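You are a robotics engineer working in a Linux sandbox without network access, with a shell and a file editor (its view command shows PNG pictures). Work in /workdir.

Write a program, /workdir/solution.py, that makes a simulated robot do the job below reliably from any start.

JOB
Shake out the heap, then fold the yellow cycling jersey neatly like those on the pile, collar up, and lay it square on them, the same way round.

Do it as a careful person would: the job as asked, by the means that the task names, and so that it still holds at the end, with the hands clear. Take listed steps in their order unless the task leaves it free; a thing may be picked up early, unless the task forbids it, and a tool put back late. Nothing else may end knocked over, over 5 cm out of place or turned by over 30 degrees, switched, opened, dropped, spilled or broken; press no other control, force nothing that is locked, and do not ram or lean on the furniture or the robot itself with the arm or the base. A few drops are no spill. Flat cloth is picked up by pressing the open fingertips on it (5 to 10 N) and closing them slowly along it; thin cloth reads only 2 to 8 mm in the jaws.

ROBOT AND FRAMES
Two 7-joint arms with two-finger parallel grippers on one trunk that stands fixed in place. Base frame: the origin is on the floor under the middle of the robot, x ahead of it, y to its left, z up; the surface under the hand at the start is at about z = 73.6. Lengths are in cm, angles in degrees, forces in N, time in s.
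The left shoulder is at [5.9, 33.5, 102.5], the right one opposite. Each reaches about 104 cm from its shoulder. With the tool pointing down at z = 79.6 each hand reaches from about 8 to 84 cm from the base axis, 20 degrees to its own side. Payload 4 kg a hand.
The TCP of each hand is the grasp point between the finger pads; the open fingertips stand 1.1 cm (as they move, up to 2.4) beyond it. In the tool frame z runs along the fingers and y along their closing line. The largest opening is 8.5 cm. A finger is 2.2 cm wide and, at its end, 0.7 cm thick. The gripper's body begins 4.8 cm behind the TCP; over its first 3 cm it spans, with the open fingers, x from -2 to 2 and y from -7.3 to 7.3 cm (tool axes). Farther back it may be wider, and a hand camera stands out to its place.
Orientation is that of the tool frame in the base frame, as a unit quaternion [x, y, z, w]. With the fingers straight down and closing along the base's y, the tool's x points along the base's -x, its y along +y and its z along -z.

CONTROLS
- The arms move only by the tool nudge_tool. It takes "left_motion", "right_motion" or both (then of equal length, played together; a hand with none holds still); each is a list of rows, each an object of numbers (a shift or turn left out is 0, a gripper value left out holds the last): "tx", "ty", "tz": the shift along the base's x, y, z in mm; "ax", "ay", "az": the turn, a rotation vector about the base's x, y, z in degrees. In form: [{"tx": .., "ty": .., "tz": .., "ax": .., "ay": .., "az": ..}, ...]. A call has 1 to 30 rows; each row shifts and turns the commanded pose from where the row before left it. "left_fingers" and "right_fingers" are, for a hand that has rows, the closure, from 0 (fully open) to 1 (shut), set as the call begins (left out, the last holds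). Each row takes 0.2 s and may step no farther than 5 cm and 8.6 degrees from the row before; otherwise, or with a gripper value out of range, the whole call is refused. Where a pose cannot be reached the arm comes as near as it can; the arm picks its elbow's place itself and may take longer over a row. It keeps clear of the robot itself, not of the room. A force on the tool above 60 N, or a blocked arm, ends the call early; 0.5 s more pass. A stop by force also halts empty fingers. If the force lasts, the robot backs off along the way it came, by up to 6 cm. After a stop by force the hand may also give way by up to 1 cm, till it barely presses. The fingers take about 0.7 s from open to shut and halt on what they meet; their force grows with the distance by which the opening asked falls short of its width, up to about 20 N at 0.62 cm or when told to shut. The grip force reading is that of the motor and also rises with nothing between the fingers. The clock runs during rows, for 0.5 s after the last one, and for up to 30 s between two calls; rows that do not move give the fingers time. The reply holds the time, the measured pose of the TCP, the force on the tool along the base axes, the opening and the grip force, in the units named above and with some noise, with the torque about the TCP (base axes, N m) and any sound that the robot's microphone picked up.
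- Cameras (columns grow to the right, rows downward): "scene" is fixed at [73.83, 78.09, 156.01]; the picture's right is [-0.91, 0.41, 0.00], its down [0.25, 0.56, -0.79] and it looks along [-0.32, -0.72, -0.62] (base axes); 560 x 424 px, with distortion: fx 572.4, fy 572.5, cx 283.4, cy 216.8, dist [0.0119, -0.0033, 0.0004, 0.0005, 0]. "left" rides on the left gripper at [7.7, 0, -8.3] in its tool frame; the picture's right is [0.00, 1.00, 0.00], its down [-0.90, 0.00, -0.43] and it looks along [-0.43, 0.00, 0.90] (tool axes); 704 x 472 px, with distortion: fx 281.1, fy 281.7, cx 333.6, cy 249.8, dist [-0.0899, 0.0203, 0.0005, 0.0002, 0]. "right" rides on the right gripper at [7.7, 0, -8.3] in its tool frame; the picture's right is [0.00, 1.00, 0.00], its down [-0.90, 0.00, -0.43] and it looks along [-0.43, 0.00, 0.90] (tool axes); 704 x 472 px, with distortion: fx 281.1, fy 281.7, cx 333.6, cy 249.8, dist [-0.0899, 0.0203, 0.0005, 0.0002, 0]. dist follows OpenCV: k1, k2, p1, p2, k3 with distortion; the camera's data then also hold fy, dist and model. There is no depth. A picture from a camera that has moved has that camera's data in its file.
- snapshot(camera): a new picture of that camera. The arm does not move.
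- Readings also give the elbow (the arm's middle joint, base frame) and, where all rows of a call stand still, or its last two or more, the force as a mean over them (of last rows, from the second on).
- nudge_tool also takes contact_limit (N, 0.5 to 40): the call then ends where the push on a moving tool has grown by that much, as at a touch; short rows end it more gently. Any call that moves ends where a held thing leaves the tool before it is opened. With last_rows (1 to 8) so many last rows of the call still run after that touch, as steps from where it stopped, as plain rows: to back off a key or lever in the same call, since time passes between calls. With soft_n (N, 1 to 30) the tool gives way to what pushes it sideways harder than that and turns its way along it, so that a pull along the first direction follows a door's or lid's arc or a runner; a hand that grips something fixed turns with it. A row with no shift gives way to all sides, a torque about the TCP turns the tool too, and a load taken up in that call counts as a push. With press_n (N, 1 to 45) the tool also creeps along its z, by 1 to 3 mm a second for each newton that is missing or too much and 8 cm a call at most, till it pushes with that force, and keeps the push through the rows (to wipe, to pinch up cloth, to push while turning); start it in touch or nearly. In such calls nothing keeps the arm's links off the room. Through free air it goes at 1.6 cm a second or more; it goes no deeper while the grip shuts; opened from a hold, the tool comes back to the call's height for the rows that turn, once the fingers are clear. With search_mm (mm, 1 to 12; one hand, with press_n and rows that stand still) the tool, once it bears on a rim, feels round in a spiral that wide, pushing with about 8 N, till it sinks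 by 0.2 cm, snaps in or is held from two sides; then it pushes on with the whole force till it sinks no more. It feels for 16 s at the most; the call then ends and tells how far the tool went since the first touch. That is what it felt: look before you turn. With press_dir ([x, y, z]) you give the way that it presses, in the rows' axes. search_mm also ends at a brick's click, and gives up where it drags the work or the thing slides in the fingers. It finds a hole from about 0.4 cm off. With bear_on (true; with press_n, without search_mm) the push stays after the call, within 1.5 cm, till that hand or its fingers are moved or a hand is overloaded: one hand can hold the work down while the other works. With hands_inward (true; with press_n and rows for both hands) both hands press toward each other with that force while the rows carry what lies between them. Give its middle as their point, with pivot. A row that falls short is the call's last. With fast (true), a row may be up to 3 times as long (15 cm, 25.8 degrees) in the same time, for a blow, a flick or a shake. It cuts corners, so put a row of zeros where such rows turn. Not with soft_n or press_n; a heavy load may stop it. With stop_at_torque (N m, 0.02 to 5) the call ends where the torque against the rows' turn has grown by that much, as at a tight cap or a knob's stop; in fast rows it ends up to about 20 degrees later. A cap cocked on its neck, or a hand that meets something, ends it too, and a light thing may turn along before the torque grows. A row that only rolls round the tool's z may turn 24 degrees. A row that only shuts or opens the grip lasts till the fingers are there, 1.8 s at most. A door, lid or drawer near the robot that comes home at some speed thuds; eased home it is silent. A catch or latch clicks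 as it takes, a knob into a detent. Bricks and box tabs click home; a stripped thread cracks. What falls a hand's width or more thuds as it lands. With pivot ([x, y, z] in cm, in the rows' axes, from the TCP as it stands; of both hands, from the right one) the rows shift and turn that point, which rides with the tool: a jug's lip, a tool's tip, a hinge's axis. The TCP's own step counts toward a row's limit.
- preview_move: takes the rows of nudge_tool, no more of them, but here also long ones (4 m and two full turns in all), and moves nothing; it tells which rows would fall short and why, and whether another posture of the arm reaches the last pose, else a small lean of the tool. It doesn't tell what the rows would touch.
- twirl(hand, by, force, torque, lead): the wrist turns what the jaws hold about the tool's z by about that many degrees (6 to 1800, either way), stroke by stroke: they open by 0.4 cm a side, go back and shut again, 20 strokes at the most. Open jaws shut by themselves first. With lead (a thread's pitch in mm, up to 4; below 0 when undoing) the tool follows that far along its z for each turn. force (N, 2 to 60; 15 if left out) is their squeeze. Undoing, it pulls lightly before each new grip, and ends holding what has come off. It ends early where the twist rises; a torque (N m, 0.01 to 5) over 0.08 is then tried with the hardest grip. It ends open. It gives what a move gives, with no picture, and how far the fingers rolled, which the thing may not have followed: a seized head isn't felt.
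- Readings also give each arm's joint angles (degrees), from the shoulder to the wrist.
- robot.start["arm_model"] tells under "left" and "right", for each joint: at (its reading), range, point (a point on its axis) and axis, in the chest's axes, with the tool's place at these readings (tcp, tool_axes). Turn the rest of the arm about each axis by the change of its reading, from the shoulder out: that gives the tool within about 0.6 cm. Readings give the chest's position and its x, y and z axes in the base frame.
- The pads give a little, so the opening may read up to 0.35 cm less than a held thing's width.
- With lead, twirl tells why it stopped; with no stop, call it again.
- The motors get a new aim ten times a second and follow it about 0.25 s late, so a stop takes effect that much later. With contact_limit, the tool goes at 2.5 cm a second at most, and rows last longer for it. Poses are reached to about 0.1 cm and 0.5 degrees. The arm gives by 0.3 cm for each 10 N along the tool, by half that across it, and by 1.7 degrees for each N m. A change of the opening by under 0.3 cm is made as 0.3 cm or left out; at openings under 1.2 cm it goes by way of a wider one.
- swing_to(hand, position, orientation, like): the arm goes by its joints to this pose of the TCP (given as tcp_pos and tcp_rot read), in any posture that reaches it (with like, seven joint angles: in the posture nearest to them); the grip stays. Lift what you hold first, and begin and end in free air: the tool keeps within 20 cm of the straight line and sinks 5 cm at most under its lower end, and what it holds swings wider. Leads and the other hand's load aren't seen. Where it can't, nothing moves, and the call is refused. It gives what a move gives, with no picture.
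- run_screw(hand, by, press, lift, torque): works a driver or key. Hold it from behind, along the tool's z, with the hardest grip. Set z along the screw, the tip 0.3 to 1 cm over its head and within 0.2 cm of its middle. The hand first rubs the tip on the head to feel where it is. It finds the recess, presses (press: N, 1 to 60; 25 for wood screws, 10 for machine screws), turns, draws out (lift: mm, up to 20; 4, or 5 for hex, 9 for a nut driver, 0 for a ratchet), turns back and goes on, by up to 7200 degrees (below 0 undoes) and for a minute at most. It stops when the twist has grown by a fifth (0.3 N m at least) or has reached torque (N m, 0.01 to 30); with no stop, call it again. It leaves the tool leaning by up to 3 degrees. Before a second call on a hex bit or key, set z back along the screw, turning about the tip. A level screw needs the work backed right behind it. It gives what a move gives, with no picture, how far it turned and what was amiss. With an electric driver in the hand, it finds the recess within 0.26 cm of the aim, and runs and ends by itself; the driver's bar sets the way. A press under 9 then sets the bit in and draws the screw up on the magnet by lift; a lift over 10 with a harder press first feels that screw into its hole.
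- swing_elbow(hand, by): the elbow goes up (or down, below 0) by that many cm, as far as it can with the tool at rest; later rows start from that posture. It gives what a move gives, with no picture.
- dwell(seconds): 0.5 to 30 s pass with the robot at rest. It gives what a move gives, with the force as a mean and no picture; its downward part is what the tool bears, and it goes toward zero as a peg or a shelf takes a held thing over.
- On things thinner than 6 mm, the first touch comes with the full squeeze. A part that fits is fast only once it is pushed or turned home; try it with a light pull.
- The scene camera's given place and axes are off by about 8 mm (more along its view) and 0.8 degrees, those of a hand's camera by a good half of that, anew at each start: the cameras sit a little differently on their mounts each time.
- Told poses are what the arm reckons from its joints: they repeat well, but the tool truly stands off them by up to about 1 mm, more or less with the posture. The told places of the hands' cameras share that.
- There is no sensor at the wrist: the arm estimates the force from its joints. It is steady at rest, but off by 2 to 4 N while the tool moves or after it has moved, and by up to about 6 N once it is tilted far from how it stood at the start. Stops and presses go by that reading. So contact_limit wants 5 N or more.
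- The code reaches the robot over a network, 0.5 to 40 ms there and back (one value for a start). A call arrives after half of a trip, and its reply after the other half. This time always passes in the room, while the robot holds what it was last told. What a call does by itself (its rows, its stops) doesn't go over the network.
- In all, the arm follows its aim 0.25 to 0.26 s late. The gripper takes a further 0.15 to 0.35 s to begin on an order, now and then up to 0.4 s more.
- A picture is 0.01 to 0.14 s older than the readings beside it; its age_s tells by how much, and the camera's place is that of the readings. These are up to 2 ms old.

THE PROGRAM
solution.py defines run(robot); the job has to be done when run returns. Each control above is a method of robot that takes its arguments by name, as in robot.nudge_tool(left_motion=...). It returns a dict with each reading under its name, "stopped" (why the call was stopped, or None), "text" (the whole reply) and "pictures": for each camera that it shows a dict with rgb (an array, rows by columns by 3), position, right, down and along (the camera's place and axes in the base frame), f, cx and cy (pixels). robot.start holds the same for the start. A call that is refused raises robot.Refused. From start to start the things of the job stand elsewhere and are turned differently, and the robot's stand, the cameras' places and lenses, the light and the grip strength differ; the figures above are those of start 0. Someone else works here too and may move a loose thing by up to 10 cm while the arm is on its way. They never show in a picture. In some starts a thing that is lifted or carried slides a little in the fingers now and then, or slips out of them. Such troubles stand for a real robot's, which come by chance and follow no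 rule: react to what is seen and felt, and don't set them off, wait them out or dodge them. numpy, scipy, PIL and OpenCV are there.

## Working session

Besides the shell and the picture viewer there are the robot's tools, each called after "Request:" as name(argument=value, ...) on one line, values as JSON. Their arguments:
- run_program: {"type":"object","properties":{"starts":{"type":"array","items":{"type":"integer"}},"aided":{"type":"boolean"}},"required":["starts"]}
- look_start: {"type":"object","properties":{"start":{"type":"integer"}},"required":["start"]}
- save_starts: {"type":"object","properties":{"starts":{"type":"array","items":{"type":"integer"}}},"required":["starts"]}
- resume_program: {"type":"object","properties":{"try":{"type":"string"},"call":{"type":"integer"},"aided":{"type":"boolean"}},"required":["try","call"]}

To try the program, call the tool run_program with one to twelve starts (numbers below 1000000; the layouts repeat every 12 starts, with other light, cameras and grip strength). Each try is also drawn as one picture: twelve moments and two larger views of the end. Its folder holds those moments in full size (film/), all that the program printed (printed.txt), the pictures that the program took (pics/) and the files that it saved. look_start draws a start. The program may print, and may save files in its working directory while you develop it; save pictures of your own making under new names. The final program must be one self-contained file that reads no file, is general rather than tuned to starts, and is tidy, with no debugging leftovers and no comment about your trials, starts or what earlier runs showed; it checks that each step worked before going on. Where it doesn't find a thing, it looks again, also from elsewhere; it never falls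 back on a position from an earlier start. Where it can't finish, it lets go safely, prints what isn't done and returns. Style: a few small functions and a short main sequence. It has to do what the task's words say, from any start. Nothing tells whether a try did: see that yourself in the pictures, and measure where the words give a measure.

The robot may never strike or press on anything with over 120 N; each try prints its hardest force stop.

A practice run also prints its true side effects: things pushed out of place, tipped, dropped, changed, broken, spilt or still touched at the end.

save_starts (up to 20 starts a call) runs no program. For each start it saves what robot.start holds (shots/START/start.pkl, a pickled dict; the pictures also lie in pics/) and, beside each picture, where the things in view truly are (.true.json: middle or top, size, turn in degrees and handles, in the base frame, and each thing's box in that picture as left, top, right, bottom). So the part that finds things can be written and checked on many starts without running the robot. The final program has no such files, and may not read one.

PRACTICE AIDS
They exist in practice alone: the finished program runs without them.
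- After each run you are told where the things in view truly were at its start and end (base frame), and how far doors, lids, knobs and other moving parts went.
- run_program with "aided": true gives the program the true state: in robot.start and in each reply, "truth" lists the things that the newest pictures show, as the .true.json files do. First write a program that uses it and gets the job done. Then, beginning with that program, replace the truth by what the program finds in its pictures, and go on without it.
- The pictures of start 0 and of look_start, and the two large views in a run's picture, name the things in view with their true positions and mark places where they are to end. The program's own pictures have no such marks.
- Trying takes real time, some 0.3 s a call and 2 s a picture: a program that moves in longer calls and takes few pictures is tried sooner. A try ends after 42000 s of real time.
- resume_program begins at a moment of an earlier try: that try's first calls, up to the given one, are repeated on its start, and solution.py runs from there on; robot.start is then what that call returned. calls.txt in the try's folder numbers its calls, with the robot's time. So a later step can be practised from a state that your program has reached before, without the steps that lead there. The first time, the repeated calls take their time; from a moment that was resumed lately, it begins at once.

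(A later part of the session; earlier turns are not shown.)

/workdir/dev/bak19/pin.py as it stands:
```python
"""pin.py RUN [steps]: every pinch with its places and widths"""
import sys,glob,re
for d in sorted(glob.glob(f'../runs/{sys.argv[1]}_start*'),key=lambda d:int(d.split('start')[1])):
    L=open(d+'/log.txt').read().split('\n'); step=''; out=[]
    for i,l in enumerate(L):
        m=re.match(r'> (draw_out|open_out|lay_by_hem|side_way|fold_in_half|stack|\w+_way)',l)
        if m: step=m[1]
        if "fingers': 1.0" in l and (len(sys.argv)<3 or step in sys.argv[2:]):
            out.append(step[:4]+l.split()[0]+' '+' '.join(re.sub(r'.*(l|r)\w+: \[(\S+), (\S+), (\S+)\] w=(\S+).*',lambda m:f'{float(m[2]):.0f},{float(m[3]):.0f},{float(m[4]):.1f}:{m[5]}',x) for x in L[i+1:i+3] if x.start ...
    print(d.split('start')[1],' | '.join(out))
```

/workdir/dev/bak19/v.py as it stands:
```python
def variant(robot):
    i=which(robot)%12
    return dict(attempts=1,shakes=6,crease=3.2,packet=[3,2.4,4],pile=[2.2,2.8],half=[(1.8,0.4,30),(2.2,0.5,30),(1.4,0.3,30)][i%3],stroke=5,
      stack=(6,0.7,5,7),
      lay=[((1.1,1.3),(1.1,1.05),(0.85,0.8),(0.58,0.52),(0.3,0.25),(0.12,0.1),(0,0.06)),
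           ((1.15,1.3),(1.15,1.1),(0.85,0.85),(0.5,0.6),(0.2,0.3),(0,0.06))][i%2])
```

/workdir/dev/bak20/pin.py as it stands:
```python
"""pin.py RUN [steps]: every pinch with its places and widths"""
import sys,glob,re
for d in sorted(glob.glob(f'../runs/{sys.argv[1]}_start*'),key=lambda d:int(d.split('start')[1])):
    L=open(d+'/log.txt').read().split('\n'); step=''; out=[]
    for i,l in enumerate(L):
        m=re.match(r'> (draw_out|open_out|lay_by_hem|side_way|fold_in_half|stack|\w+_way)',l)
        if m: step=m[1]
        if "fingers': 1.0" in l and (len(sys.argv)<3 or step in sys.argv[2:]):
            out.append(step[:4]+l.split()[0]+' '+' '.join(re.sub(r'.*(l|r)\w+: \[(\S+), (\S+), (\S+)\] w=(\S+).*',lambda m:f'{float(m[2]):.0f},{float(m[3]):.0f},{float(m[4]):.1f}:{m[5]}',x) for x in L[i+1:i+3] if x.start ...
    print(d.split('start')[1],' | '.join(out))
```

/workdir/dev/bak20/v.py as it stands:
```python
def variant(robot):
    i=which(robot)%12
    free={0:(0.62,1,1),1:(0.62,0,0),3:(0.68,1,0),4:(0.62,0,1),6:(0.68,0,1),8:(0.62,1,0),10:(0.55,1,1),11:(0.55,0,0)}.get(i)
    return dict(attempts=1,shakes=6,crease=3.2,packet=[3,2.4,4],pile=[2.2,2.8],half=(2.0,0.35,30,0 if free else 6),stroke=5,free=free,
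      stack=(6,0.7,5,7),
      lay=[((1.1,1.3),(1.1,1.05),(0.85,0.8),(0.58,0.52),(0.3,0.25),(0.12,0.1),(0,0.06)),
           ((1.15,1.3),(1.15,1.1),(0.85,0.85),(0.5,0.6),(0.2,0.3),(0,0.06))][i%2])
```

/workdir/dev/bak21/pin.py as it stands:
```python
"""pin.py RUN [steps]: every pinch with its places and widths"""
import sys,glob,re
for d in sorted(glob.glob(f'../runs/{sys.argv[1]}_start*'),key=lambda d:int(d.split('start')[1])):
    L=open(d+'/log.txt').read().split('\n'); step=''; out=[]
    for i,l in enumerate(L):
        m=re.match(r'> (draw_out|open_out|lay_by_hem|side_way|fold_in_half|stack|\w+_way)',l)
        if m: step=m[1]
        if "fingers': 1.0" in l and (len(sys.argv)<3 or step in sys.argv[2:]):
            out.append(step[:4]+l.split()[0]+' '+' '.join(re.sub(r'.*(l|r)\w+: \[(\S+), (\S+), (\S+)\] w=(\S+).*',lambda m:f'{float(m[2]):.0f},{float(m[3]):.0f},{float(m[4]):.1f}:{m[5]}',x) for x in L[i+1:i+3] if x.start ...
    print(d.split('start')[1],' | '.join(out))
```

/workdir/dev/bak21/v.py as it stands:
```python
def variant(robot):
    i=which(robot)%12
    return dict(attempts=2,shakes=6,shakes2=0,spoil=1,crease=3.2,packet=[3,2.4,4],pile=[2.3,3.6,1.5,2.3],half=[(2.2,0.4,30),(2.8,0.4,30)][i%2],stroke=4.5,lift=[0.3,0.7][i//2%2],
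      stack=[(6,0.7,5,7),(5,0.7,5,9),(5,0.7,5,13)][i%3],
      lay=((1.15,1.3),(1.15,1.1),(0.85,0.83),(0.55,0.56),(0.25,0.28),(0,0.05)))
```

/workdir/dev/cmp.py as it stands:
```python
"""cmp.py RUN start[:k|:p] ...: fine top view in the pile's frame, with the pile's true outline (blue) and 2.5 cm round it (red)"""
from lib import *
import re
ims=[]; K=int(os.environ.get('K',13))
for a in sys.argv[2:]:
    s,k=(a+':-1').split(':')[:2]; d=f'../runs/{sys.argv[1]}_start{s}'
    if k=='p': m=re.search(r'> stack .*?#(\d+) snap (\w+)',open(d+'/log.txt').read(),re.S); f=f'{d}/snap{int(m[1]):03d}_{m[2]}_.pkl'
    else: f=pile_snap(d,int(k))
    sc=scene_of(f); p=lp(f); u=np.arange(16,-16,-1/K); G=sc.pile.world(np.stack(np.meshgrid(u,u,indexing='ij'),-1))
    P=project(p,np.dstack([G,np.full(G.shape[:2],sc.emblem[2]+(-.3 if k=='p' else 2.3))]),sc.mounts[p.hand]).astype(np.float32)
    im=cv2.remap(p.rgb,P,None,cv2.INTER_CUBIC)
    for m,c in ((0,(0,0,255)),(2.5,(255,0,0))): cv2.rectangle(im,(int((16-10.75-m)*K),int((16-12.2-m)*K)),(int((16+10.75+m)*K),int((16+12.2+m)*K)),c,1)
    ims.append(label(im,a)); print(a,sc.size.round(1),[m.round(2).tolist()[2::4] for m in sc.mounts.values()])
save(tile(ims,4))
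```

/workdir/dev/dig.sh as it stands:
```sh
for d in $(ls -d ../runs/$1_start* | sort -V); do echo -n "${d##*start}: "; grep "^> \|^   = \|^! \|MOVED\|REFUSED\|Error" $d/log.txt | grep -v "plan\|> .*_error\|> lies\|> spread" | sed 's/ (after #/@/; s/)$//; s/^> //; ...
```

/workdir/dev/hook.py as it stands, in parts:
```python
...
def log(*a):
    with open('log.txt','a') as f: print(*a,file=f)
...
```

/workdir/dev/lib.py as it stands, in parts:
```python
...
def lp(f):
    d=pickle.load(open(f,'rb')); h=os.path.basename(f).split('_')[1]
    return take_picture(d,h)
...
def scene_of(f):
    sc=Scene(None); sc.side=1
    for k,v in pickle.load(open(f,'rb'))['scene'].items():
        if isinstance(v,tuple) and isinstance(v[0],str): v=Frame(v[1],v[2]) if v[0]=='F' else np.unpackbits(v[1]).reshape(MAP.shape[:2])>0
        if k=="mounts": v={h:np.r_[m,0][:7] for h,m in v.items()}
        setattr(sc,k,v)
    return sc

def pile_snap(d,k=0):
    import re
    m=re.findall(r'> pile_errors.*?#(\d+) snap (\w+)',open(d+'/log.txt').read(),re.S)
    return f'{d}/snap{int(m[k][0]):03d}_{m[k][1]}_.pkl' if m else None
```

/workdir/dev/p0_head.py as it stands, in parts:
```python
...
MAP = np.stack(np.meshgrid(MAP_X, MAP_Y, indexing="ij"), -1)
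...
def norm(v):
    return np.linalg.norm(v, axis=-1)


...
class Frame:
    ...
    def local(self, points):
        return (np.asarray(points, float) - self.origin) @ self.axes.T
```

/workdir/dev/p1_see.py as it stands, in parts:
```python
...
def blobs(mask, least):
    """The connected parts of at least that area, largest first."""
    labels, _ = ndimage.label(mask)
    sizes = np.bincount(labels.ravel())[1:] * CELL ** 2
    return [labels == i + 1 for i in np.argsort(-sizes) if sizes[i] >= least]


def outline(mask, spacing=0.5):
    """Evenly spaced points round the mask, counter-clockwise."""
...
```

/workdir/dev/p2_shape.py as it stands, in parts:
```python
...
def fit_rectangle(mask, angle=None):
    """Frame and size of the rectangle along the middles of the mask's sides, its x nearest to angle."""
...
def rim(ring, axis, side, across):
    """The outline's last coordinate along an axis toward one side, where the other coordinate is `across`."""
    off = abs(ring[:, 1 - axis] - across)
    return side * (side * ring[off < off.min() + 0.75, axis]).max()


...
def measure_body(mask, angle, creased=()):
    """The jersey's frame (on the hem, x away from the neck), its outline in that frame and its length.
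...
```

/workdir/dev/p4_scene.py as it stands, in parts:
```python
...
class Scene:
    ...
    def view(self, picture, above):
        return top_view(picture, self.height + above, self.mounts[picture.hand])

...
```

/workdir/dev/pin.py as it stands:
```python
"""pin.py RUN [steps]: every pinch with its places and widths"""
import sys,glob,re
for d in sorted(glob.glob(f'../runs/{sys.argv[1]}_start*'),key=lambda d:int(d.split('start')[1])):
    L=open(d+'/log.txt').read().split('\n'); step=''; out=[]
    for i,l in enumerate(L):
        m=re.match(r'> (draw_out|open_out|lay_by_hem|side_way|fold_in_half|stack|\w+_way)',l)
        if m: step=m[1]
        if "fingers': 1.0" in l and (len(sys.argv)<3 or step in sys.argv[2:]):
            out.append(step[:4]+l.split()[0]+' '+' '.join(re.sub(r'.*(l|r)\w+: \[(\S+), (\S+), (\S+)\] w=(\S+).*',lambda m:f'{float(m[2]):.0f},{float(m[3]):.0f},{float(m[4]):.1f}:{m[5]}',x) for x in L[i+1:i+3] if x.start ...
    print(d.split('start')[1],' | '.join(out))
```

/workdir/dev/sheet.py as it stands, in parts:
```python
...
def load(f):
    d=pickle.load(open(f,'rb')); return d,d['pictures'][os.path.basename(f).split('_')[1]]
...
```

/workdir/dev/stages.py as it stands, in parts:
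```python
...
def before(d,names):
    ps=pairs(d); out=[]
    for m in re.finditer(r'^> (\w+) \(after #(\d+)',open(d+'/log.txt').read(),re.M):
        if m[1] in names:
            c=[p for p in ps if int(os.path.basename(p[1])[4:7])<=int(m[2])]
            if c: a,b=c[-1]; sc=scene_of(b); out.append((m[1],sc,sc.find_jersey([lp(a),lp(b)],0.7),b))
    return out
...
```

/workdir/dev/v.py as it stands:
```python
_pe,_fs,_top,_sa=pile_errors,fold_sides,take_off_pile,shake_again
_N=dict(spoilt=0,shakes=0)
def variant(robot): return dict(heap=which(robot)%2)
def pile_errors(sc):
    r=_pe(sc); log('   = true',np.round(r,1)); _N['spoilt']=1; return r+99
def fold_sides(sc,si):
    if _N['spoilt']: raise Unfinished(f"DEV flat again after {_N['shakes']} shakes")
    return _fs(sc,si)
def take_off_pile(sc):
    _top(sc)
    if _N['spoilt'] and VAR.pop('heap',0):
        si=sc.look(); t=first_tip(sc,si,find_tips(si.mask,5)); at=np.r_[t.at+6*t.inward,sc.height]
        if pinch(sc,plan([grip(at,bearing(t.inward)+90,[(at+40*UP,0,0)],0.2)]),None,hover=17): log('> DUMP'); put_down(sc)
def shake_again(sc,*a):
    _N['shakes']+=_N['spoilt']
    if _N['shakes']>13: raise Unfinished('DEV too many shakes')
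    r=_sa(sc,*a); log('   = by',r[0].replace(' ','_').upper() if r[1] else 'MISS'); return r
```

```bash
cd /workdir/dev; mkdir -p bak24; cp p[0-9]_*.py v.py bak24/; bash dig.sh 024 | sed 's/\(draw_out\|open_out\|pull_taut\|lay_by_hem\|side_way\|stack_way\|put_down\|fold_in_half\)@[0-9]* //g; s/=ONE_END/1/g; s/=BOTH_ENDS/B/g; s/=SLEEVES/S/g; s/=HEM/H/g; s/=LOW_CORNERS/L/g; s/=EDGE/E/g'; python3 cmp.py 024 0 1 2 3 4 5 6 7 8 9 10 11 >/dev/null
```

```text
0: 1 B S H =1.0 =0.7 =1.0 =[1.2 0.4 0.5] stack@161   REF =[1.2 1.8 0.3 0.5] =[100.2 100.8  99.3  99.5] !'the jersey does not lie square on the  take_off_pile@186 1 B S H =1.0 1 B S S S H =1.0   #397 [9111s
1: 1 B S H =1.0 =0.7 =0.9 =[0.9 1.  0.3] stack@165 =[0.7 1.2 0.6 0.3] =[ 99.7 100.2  99.6  99.3] !'the jersey does not lie square on the  take_off_pile@189 DUMP 1 B S H =1.0   #297 [6194s
2: 1 B S H =1.0 =0.4 =0.4 =[0.6 0.6 0.6] stack@167 =[1.2 1.9 0.7 1.4] =[100.2 100.9  99.7 100.4] !'the jersey does not lie square on the  take_off_pile@190 1 B S H =1.0 1 B S H =1.0   #360 [8160s
3: 1 B S H =1.0 =0.5 =0.7 =[0.6 0.8 0.3] stack@168 =[1.5 2.7 0.7 1.2] =[100.5 101.7  99.7 100.2] !'the jersey does not lie square on the  take_off_pile@192 DUMP 1 B S S E H =0.0 L H =1.0 1 B E H =1.0   #454 [9789s
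4: 1 B S H =1.0 =1.2 =1.5 =[2.  1.2 1.3] !'the folded jersey is not neat' take_off_pile@168 1 B S S S S H =1.0 =0.9 =0.6 =[1.4 0.5 1.3] stack@363 =[2.2 2.3 1.  2.4] =[101.2 101.3 100.  101.4] !'the jersey does not lie square on the  take_off_pile@387 1 B S H =1.0   #483 [10161s
5: 1 B S H =1.0 =0.8 =0.8 =[1.  0.7 0.7] stack@164 =[1.8 2.9 0.6 1.9] =[100.8 101.9  99.6 100.9] !'the jersey does not lie square on the  take_off_pile@187 DUMP 1 B S H =1.0 1 B S S S H =1.0   #410 [9220s
6: 1 B S H =1.0 =1.3 =1.4 =[0.8 0.8 0.6] stack@168 =[3.6 4.6 1.2 2.5] =[102.6 103.6 100.2 101.5] !'the jersey does not lie square on the  take_off_pile@191 1 B S H =1.0 1 B S H =1.0   #361 [8174s
7: 1 B S H =1.0 =0.4 =0.4 =[1.5 0.7 0.6] stack@170 =[1.9 3.  1.2 0.9] =[100.9 102.  100.2  99.9] !'the jersey does not lie square on the  take_off_pile@194 DUMP 1 B S S S S S 1 B S H =1.0   #432 [8928s
8: 1 B S H =1.0 =0.1 =0.5 =[1.2 0.4 0.8] stack@162 =[1.6 2.4 0.5 0.3] =[100.6 101.4  99.5  99.3] !'the jersey does not lie square on the  take_off_pile@185 1 B S E H L H =1.0 1 B S S S H =1.0   #444 [9780s
9: 1 B S H =1.0 =1.0 =0.9 =[0.9 0.6 0.7] stack@165 =[1.2 1.5 0.6 1.5] =[100.2 100.5  99.6 100.5] !'the jersey does not lie square on the  take_off_pile@189 DUMP 1 1 B E L S E H 1 B S H =1.0 1 !  spread Unfinished('DEV too many shake   #457 [9667s
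10: 1 B S H =0.0 L H =1.0 =0.8 =0.8 =[1.2 0.4 1. ] stack@200 =[1.  1.8 0.3 1.2] =[100.  100.8  99.3 100.2] !'the jersey does not lie square on the  take_off_pile@223 1 B S H =0.0 L H =1.0 1 B S S E L S !  spread Unfinished('DEV too many shake   #484 [10514s
11: 1 B S H =1.0 =1.2 =0.7 !'stopped in row 3 (left hand): the held take_off_pile@154 1 B S S H =1.0 1 B S H =1.0 =1.0 =1.1 =[0.8 1.  0.3] stack@376 =[1.9 3.5 0.4 0.8] =[100.9 102.5  99.4  99.8] !'the jersey does not lie square on the  take_off_pile@399 DUMP 1 B S H =1.0   #505 [10030s
```

View /workdir/tmp/a.png

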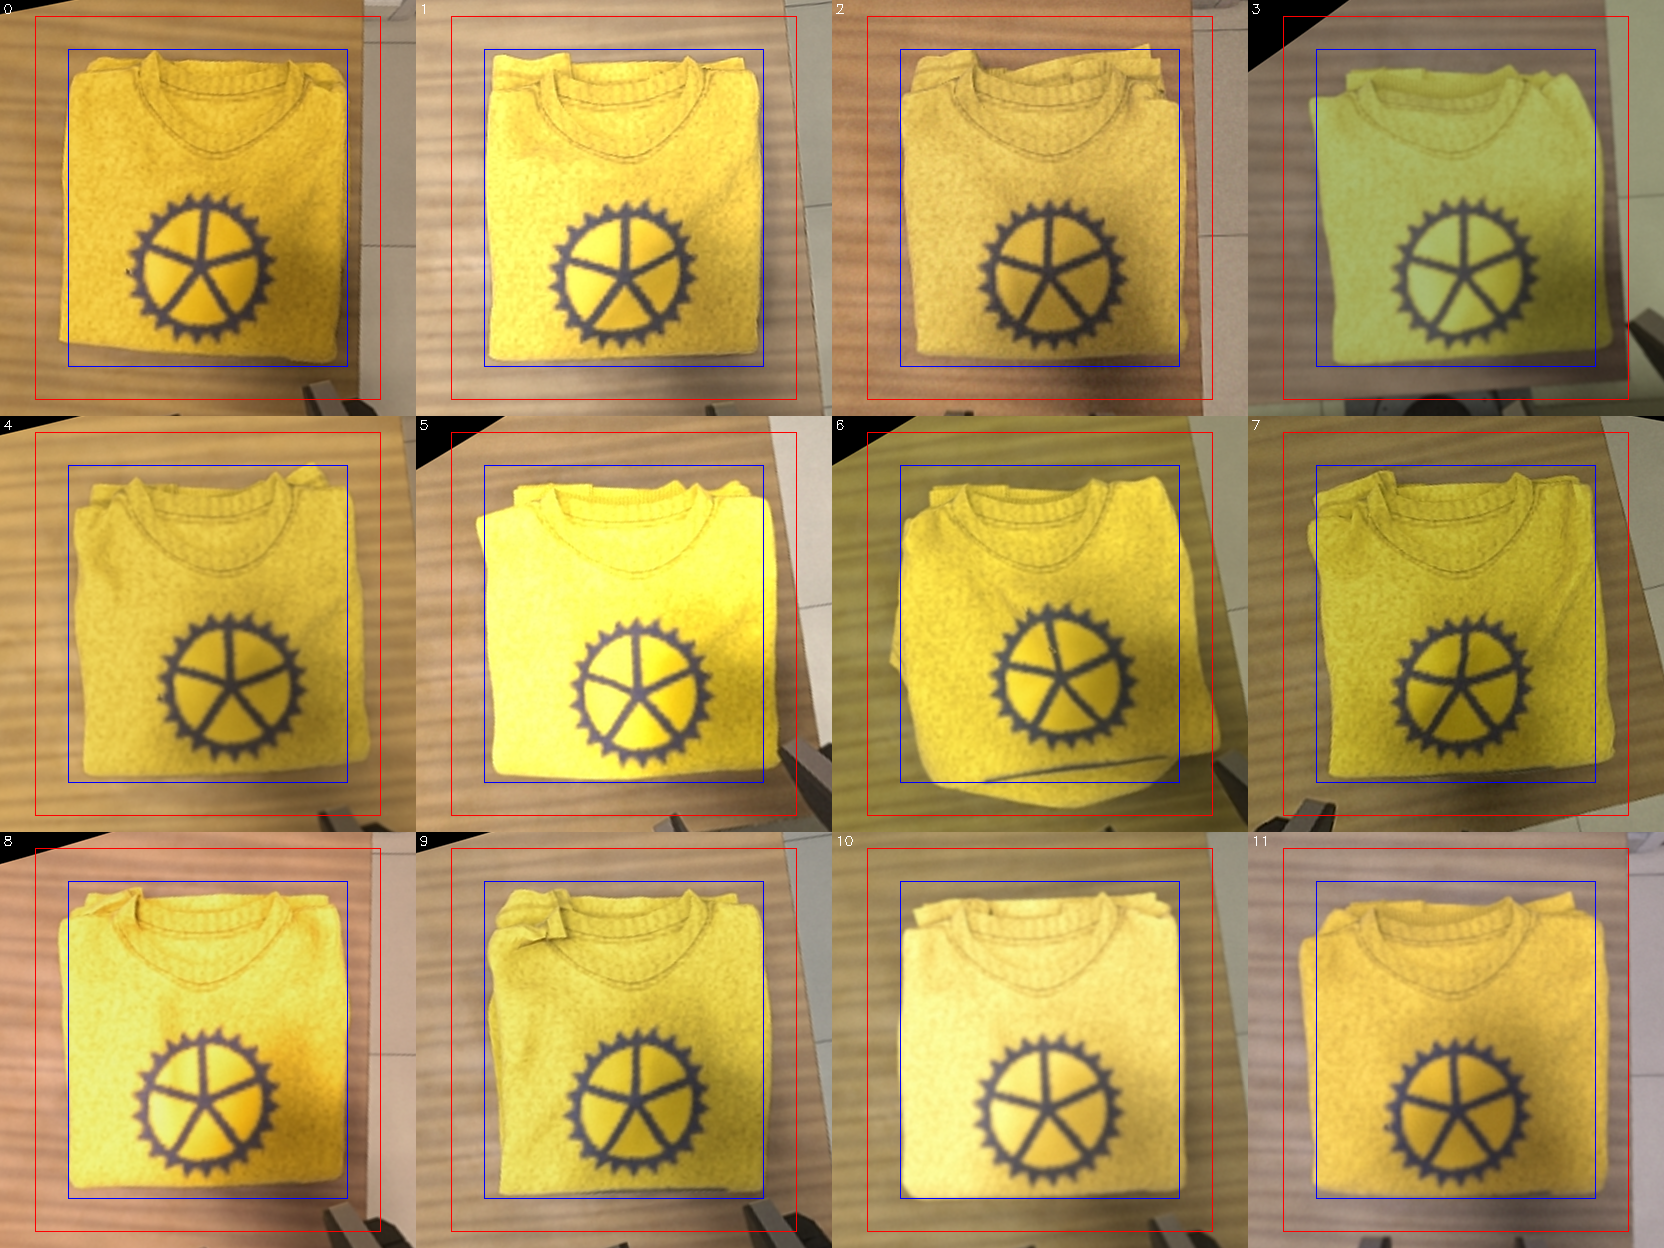

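```bash
cd /workdir/dev; cat > t39.py <<'E'
from lib import *
from stages import before
import re
d=sys.argv[1]; t=open(d+'/log.txt').read(); g=pile_snap(d)
if not g: sys.exit()
B=before(d,['fold_in_half','packet_errors']); F=lambda v:'['+' '.join(f'{x:4.1f}' for x in np.ravel(v))+']'; N=lambda f:int(os.path.basename(f)[4:7])
for (n,sc,si,f),(n2,sc2,si2,f2) in zip(B,B[1:]):
    if n2!='packet_errors' or N(f)>N(g): continue
    body,ring,L=measure_body(si.mask,sc.edge.angle,(1,-1)); r2=body.local(outline(si2.mask)); fr,size=fit_rectangle(si2.mask,sc.edge.angle)
    s=f"{d[8:11]}/{d[17:]:2} L={L:.1f} sh {F([rim(ring,0,-1,y) for y in (8.5,-8.5)])} fold {F([rim(r2,0,-1,y) for y in (7,-7)])} hem {F([rim(r2,0,1,y)-rim(ring,0,1,y) for y in (7,-7)])} pk {F(size)} emb {F(body.local(si2.emblem))}"
sc3=scene_of(g); v=sc3.view(lp(g),sc3.emblem[2]-sc3.height+2.3); m=min(blobs(v.cloth,50),key=lambda b:norm(MAP[b]-sc3.pile.origin).min())
s+=f' fin {F(fit_rectangle(m,sc3.pile.angle)[1])} ext {F(np.ptp(sc3.pile.local(outline(m)),axis=0))}'
for j in pickle.load(open(g,'rb')).get('truth') or []:
    if 'neck' in j: s+=f" true {F(np.ptp(sc3.pile.local(np.array(j['corners']+j['own_corners'])[:,:2]),axis=0))}"
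print(s)
E
ls -d ../runs/02[234]_start* | xargs -P2 -n1 python3 t39.py | sort -V; python3 pin.py 024 fold_in_half stack_way
```

```text
022/24 L=48.6 sh [-47.5 -47.1] fold [-24.2 -23.6] hem [-0.8 -0.3] pk [23.5 22.3] emb [-17.4  0.2] fin [22.7 23.3] ext [23.8 24.0] true [23.0 22.3]
022/26 L=47.3 sh [-46.4 -45.9] fold [-23.0 -23.8] hem [-0.4 -0.7] pk [23.4 21.0] emb [-16.9  0.6] fin [22.5 21.5] ext [23.5 22.2] true [23.7 22.6]
022/27 L=47.7 sh [-46.8 -46.2] fold [-23.4 -23.4] hem [-0.5  0.3] pk [23.6 21.0] emb [-17.2  0.6] fin [21.6 20.1] ext [22.6 22.0] true [22.9 22.6]
022/28 L=48.2 sh [-47.0 -47.2] fold [-24.5 -23.4] hem [-0.5  0.1] pk [24.1 20.9] emb [-17.4 -0.1] fin [23.3 20.7] ext [24.1 22.2] true [24.5 21.6]
022/29 L=47.9 sh [-46.8 -46.6] fold [-23.8 -23.0] hem [-0.3  1.2] pk [24.1 21.8] emb [-17.4 -0.2] fin [22.5 22.6] ext [24.0 23.7] true [24.4 22.4]
022/30 L=47.9 sh [-45.9 -47.1] fold [-23.1 -22.0] hem [-0.6 -0.2] pk [22.8 21.3] emb [-16.5 -0.3] fin [22.1 21.1] ext [22.6 22.3] true [22.4 22.0]
022/31 L=47.4 sh [-45.5 -46.4] fold [-23.8 -22.9] hem [-0.3  0.1] pk [23.4 20.5] emb [-17.9  0.0] fin [22.3 20.3] ext [23.8 21.4] true [23.7 22.0]
022/32 L=48.1 sh [-46.7 -46.9] fold [-23.2 -22.7] hem [-0.0 -0.0] pk [23.2 19.9] emb [-16.2  0.2] fin [22.6 20.5] ext [23.3 21.1] true [23.4 20.4]
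022/33 L=47.9 sh [-46.4 -46.4] fold [-24.0 -23.5] hem [-0.3 -0.1] pk [23.6 19.4] emb [-17.6 -0.4] fin [22.8 19.6] ext [23.0 19.9] true [23.2 20.2]
022/34 L=48.0 sh [-46.9 -46.5] fold [-24.1 -23.7] hem [ 0.0 -0.1] pk [24.1 21.6] emb [-18.2  0.3] fin [23.6 21.5] ext [24.3 21.9] true [24.0 21.1]
022/35 L=48.0 sh [-46.3 -47.0] fold [-24.0 -23.5] hem [-0.5  0.7] pk [24.2 22.3] emb [-18.1 -0.4] fin [23.2 22.7] ext [24.3 23.2] true [24.3 22.1]
023/40 L=48.3 sh [-47.2 -46.8] fold [-23.9 -23.4] hem [-0.0  0.7] pk [23.9 21.1] emb [-17.3  0.6] fin [22.9 21.6] ext [23.7 22.7]
023/41 L=48.3 sh [-46.7 -47.3] fold [-25.0 -24.1] hem [-0.3 -0.3] pk [23.9 21.4] emb [-18.1  0.1] fin [22.8 22.1] ext [24.1 23.1]
023/42 L=47.9 sh [-46.8 -46.5] fold [-23.8 -23.5] hem [-0.9 -0.4] pk [23.4 20.9] emb [-17.7  0.2] fin [22.7 21.0] ext [23.8 22.3]
023/43 L=48.9 sh [-47.3 -48.0] fold [-24.3 -24.2] hem [-0.8 -0.6] pk [23.7 20.6] emb [-17.5 -1.4] fin [23.0 20.7] ext [23.8 21.3]
023/44 L=48.1 sh [-46.9 -46.7] fold [-23.7 -22.6] hem [-0.4 -0.3] pk [22.8 20.6] emb [-17.1 -0.2] fin [22.5 20.5] ext [23.7 20.9]
023/45 L=48.5 sh [-47.0 -47.2] fold [-23.9 -23.9] hem [-0.7 -0.2] pk [23.7 21.7] emb [-18.0  0.1] fin [23.2 22.3] ext [23.7 23.1]
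023/46 L=48.0 sh [-46.3 -47.2] fold [-23.5 -23.0] hem [-0.2 -0.1] pk [23.1 20.3] emb [-16.9 -0.8] fin [23.0 21.2] ext [24.3 22.1]
023/47 L=47.9 sh [-45.8 -47.1] fold [-23.5 -22.9] hem [-0.7  0.3] pk [23.2 20.4] emb [-16.7 -0.9] fin [23.1 20.8] ext [24.2 21.8]
023/48 L=48.5 sh [-47.9 -46.5] fold [-24.0 -23.8] hem [-0.3 -0.5] pk [23.6 21.9] emb [-17.4  0.1] fin [22.7 22.2] ext [23.4 22.8]
023/49 L=48.4 sh [-47.2 -46.9] fold [-24.4 -23.5] hem [-0.7 -0.0] pk [23.8 20.9] emb [-17.6 -0.2] fin [23.0 21.8] ext [23.9 22.6]
023/50 L=47.6 sh [-46.5 -45.8] fold [-22.9 -22.9] hem [-0.3  0.0] pk [23.3 21.1] emb [-16.8  0.3] fin [22.3 21.5] ext [23.5 22.1]
023/51 L=48.2 sh [-46.9 -46.8] fold [-24.1 -23.4] hem [-0.4  0.1] pk [23.7 20.9] emb [-17.1 -0.5] fin [22.9 20.7] ext [24.0 21.3]
024/0  L=48.3 sh [-47.0 -46.8] fold [-22.5 -23.4] hem [-0.0 -0.5] pk [22.7 21.2] emb [-16.1  1.4] fin [22.3 21.3] ext [23.3 22.0] true [22.8 21.9]
024/1  L=48.3 sh [-46.7 -47.4] fold [-23.6 -22.9] hem [-0.3  0.2] pk [23.4 20.1] emb [-16.4 -0.1] fin [22.7 20.7] ext [23.5 21.1] true [23.3 20.4]
024/2  L=48.0 sh [-46.6 -46.9] fold [-22.7 -22.9] hem [ 0.4  0.4] pk [23.4 20.9] emb [-16.5  0.0] fin [23.1 21.1] ext [23.8 22.0] true [24.2 20.9]
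024/3  L=48.1 sh [-46.5 -46.8] fold [-23.8 -23.0] hem [-0.2 -0.2] pk [23.4 21.3] emb [-16.6  0.2] fin [21.8 21.3] ext [22.7 22.9] true [21.5 23.0]
024/4  L=47.4 sh [-46.2 -45.7] fold [-22.0 -22.9] hem [ 0.2  0.1] pk [22.7 21.2] emb [-15.7 -0.1] fin [22.2 21.5] ext [23.7 22.5] true [22.7 21.7]
024/5  L=47.8 sh [-46.6 -46.3] fold [-23.0 -22.7] hem [-0.3 -0.4] pk [23.0 21.7] emb [-16.5  0.3] fin [22.0 21.9] ext [22.8 23.0] true [22.7 22.3]
024/6  L=48.4 sh [-47.2 -47.3] fold [-23.4 -23.0] hem [-0.4 -0.1] pk [23.0 21.9] emb [-16.3  0.8] fin [23.4 22.3] ext [25.0 24.8] true [23.8 25.0]
024/7  L=47.8 sh [-45.6 -46.8] fold [-23.3 -22.6] hem [-0.4 -0.2] pk [22.7 21.3] emb [-16.3  0.3] fin [22.1 21.3] ext [23.3 23.2] true [22.9 23.6]
024/8  L=48.1 sh [-46.8 -47.0] fold [-22.5 -22.7] hem [-0.3  0.0] pk [22.6 21.0] emb [-15.6  0.7] fin [22.1 21.5] ext [22.8 22.3] true [23.3 20.5]
024/9  L=48.4 sh [-46.9 -47.4] fold [-23.6 -22.7] hem [-0.5 -0.1] pk [23.0 20.3] emb [-16.4 -0.5] fin [22.4 20.9] ext [23.1 21.7] true [23.4 20.1]
024/10 L=48.4 sh [-46.9 -46.9] fold [-23.1 -22.8] hem [-0.3 -0.2] pk [22.7 20.8] emb [-16.3 -0.7] fin [22.6 21.5] ext [23.3 22.0] true [23.4 21.3]
024/11 L=48.5 sh [-46.4 -47.4] fold [-23.3 -23.2] hem [ 0.4  0.3] pk [23.6 21.9] emb [-16.8  0.2] fin [22.4 22.9] ext [23.1 23.6] true [23.6 22.5]
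0 fold#151 38,26,76.4:0.61 37,9,76.3:0.36
1 fold#154 35,17,76.8:0.23 36,1,76.9:0.47
2 fold#157 49,11,76.7:0.35 46,-6,76.7:0.35
3 fold#158 40,37,77.0:0.4 40,20,77.0:0.36
4 fold#156 40,28,76.1:0.29 40,11,76.1:0.48 | fold#353 39,28,76.1:0.68 41,11,76.2:0.43
5 fold#154 39,34,77.5:0.37 38,17,77.5:0.37
6 fold#157 43,29,76.4:0.32 40,11,76.5:0.4
7 fold#158 29,7,77.7:0.29 29,-10,77.7:0.48
8 fold#151 36,23,75.8:0.32 34,6,75.8:0.61
9 fold#154 35,20,77.8:0.32 34,4,77.7:0.49
10 fold#189 34,16,76.2:0.25 34,-1,76.2:0.65
11 fold#150 30,11,77.7:0.21 28,-5,77.8:0.59 | fold#364 29,12,77.8:0.28 28,-5,77.8:0.45
```

```bash
cd /workdir/dev; ls; wc -l p[0-9]_*.py; cat build.sh
```

```text
bak13
bak14
bak15
bak16
bak17
bak18
bak19
bak20
bak21
bak23
bak24
base.py
build.sh
cam.py
cmp.py
data.py
dig.sh
e1.py
e17.py
e18.py
e19.py
e2.py
e20.py
e21.py
e22.py
e23.py
e24.py
e25.py
e3.py
ed.py
ends.py
ends2.py
fake.py
fin.py
hook.py
lib.py
lk.py
lks.py
looks.py
mk.py
mv.sh
old_p7_ii.py
p0_head.py
p1_see.py
p2_shape.py
p3_arms.py
p4_scene.py
p5_carry.py
p6_spread.py
p7_fold.py
p8_main.py
pin.py
pk.py
pk2.py
pk3.py
rep.py
res.py
sheet.py
stages.py
t1.py
t10.py
t10b.py
t11.py
t12.py
t12b.py
t13.py
t14.py
t15.py
t16.py
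t17.py
t18.py
t19.py
t2.py
t20.py
t21.py
t22.py
t23.py
t24.py
t25.py
t26.py
t27.py
t28.py
t29.py
t3.py
t30.py
t31.py
t32.py
t33.py
t34.py
t35.py
t36.py
t37.py
t38.py
t39.py
t4.py
t5.py
t6.py
t7.py
t8.py
t9.py
t_front.py
t_seg.py
taut.py
v.py
which.py
x1.py
x2.py
   84 p0_head.py
  120 p1_see.py
  163 p2_shape.py
  189 p3_arms.py
  156 p4_scene.py
  127 p5_carry.py
  188 p6_spread.py
  148 p7_fold.py
   61 p8_main.py
 1236 total
#!/bin/bash
cd /workdir/dev; cat p[0-9]_*.py "$@" hook.py > ../solution.py; python3 -c "exec(open('../solution.py').read())"; date
```

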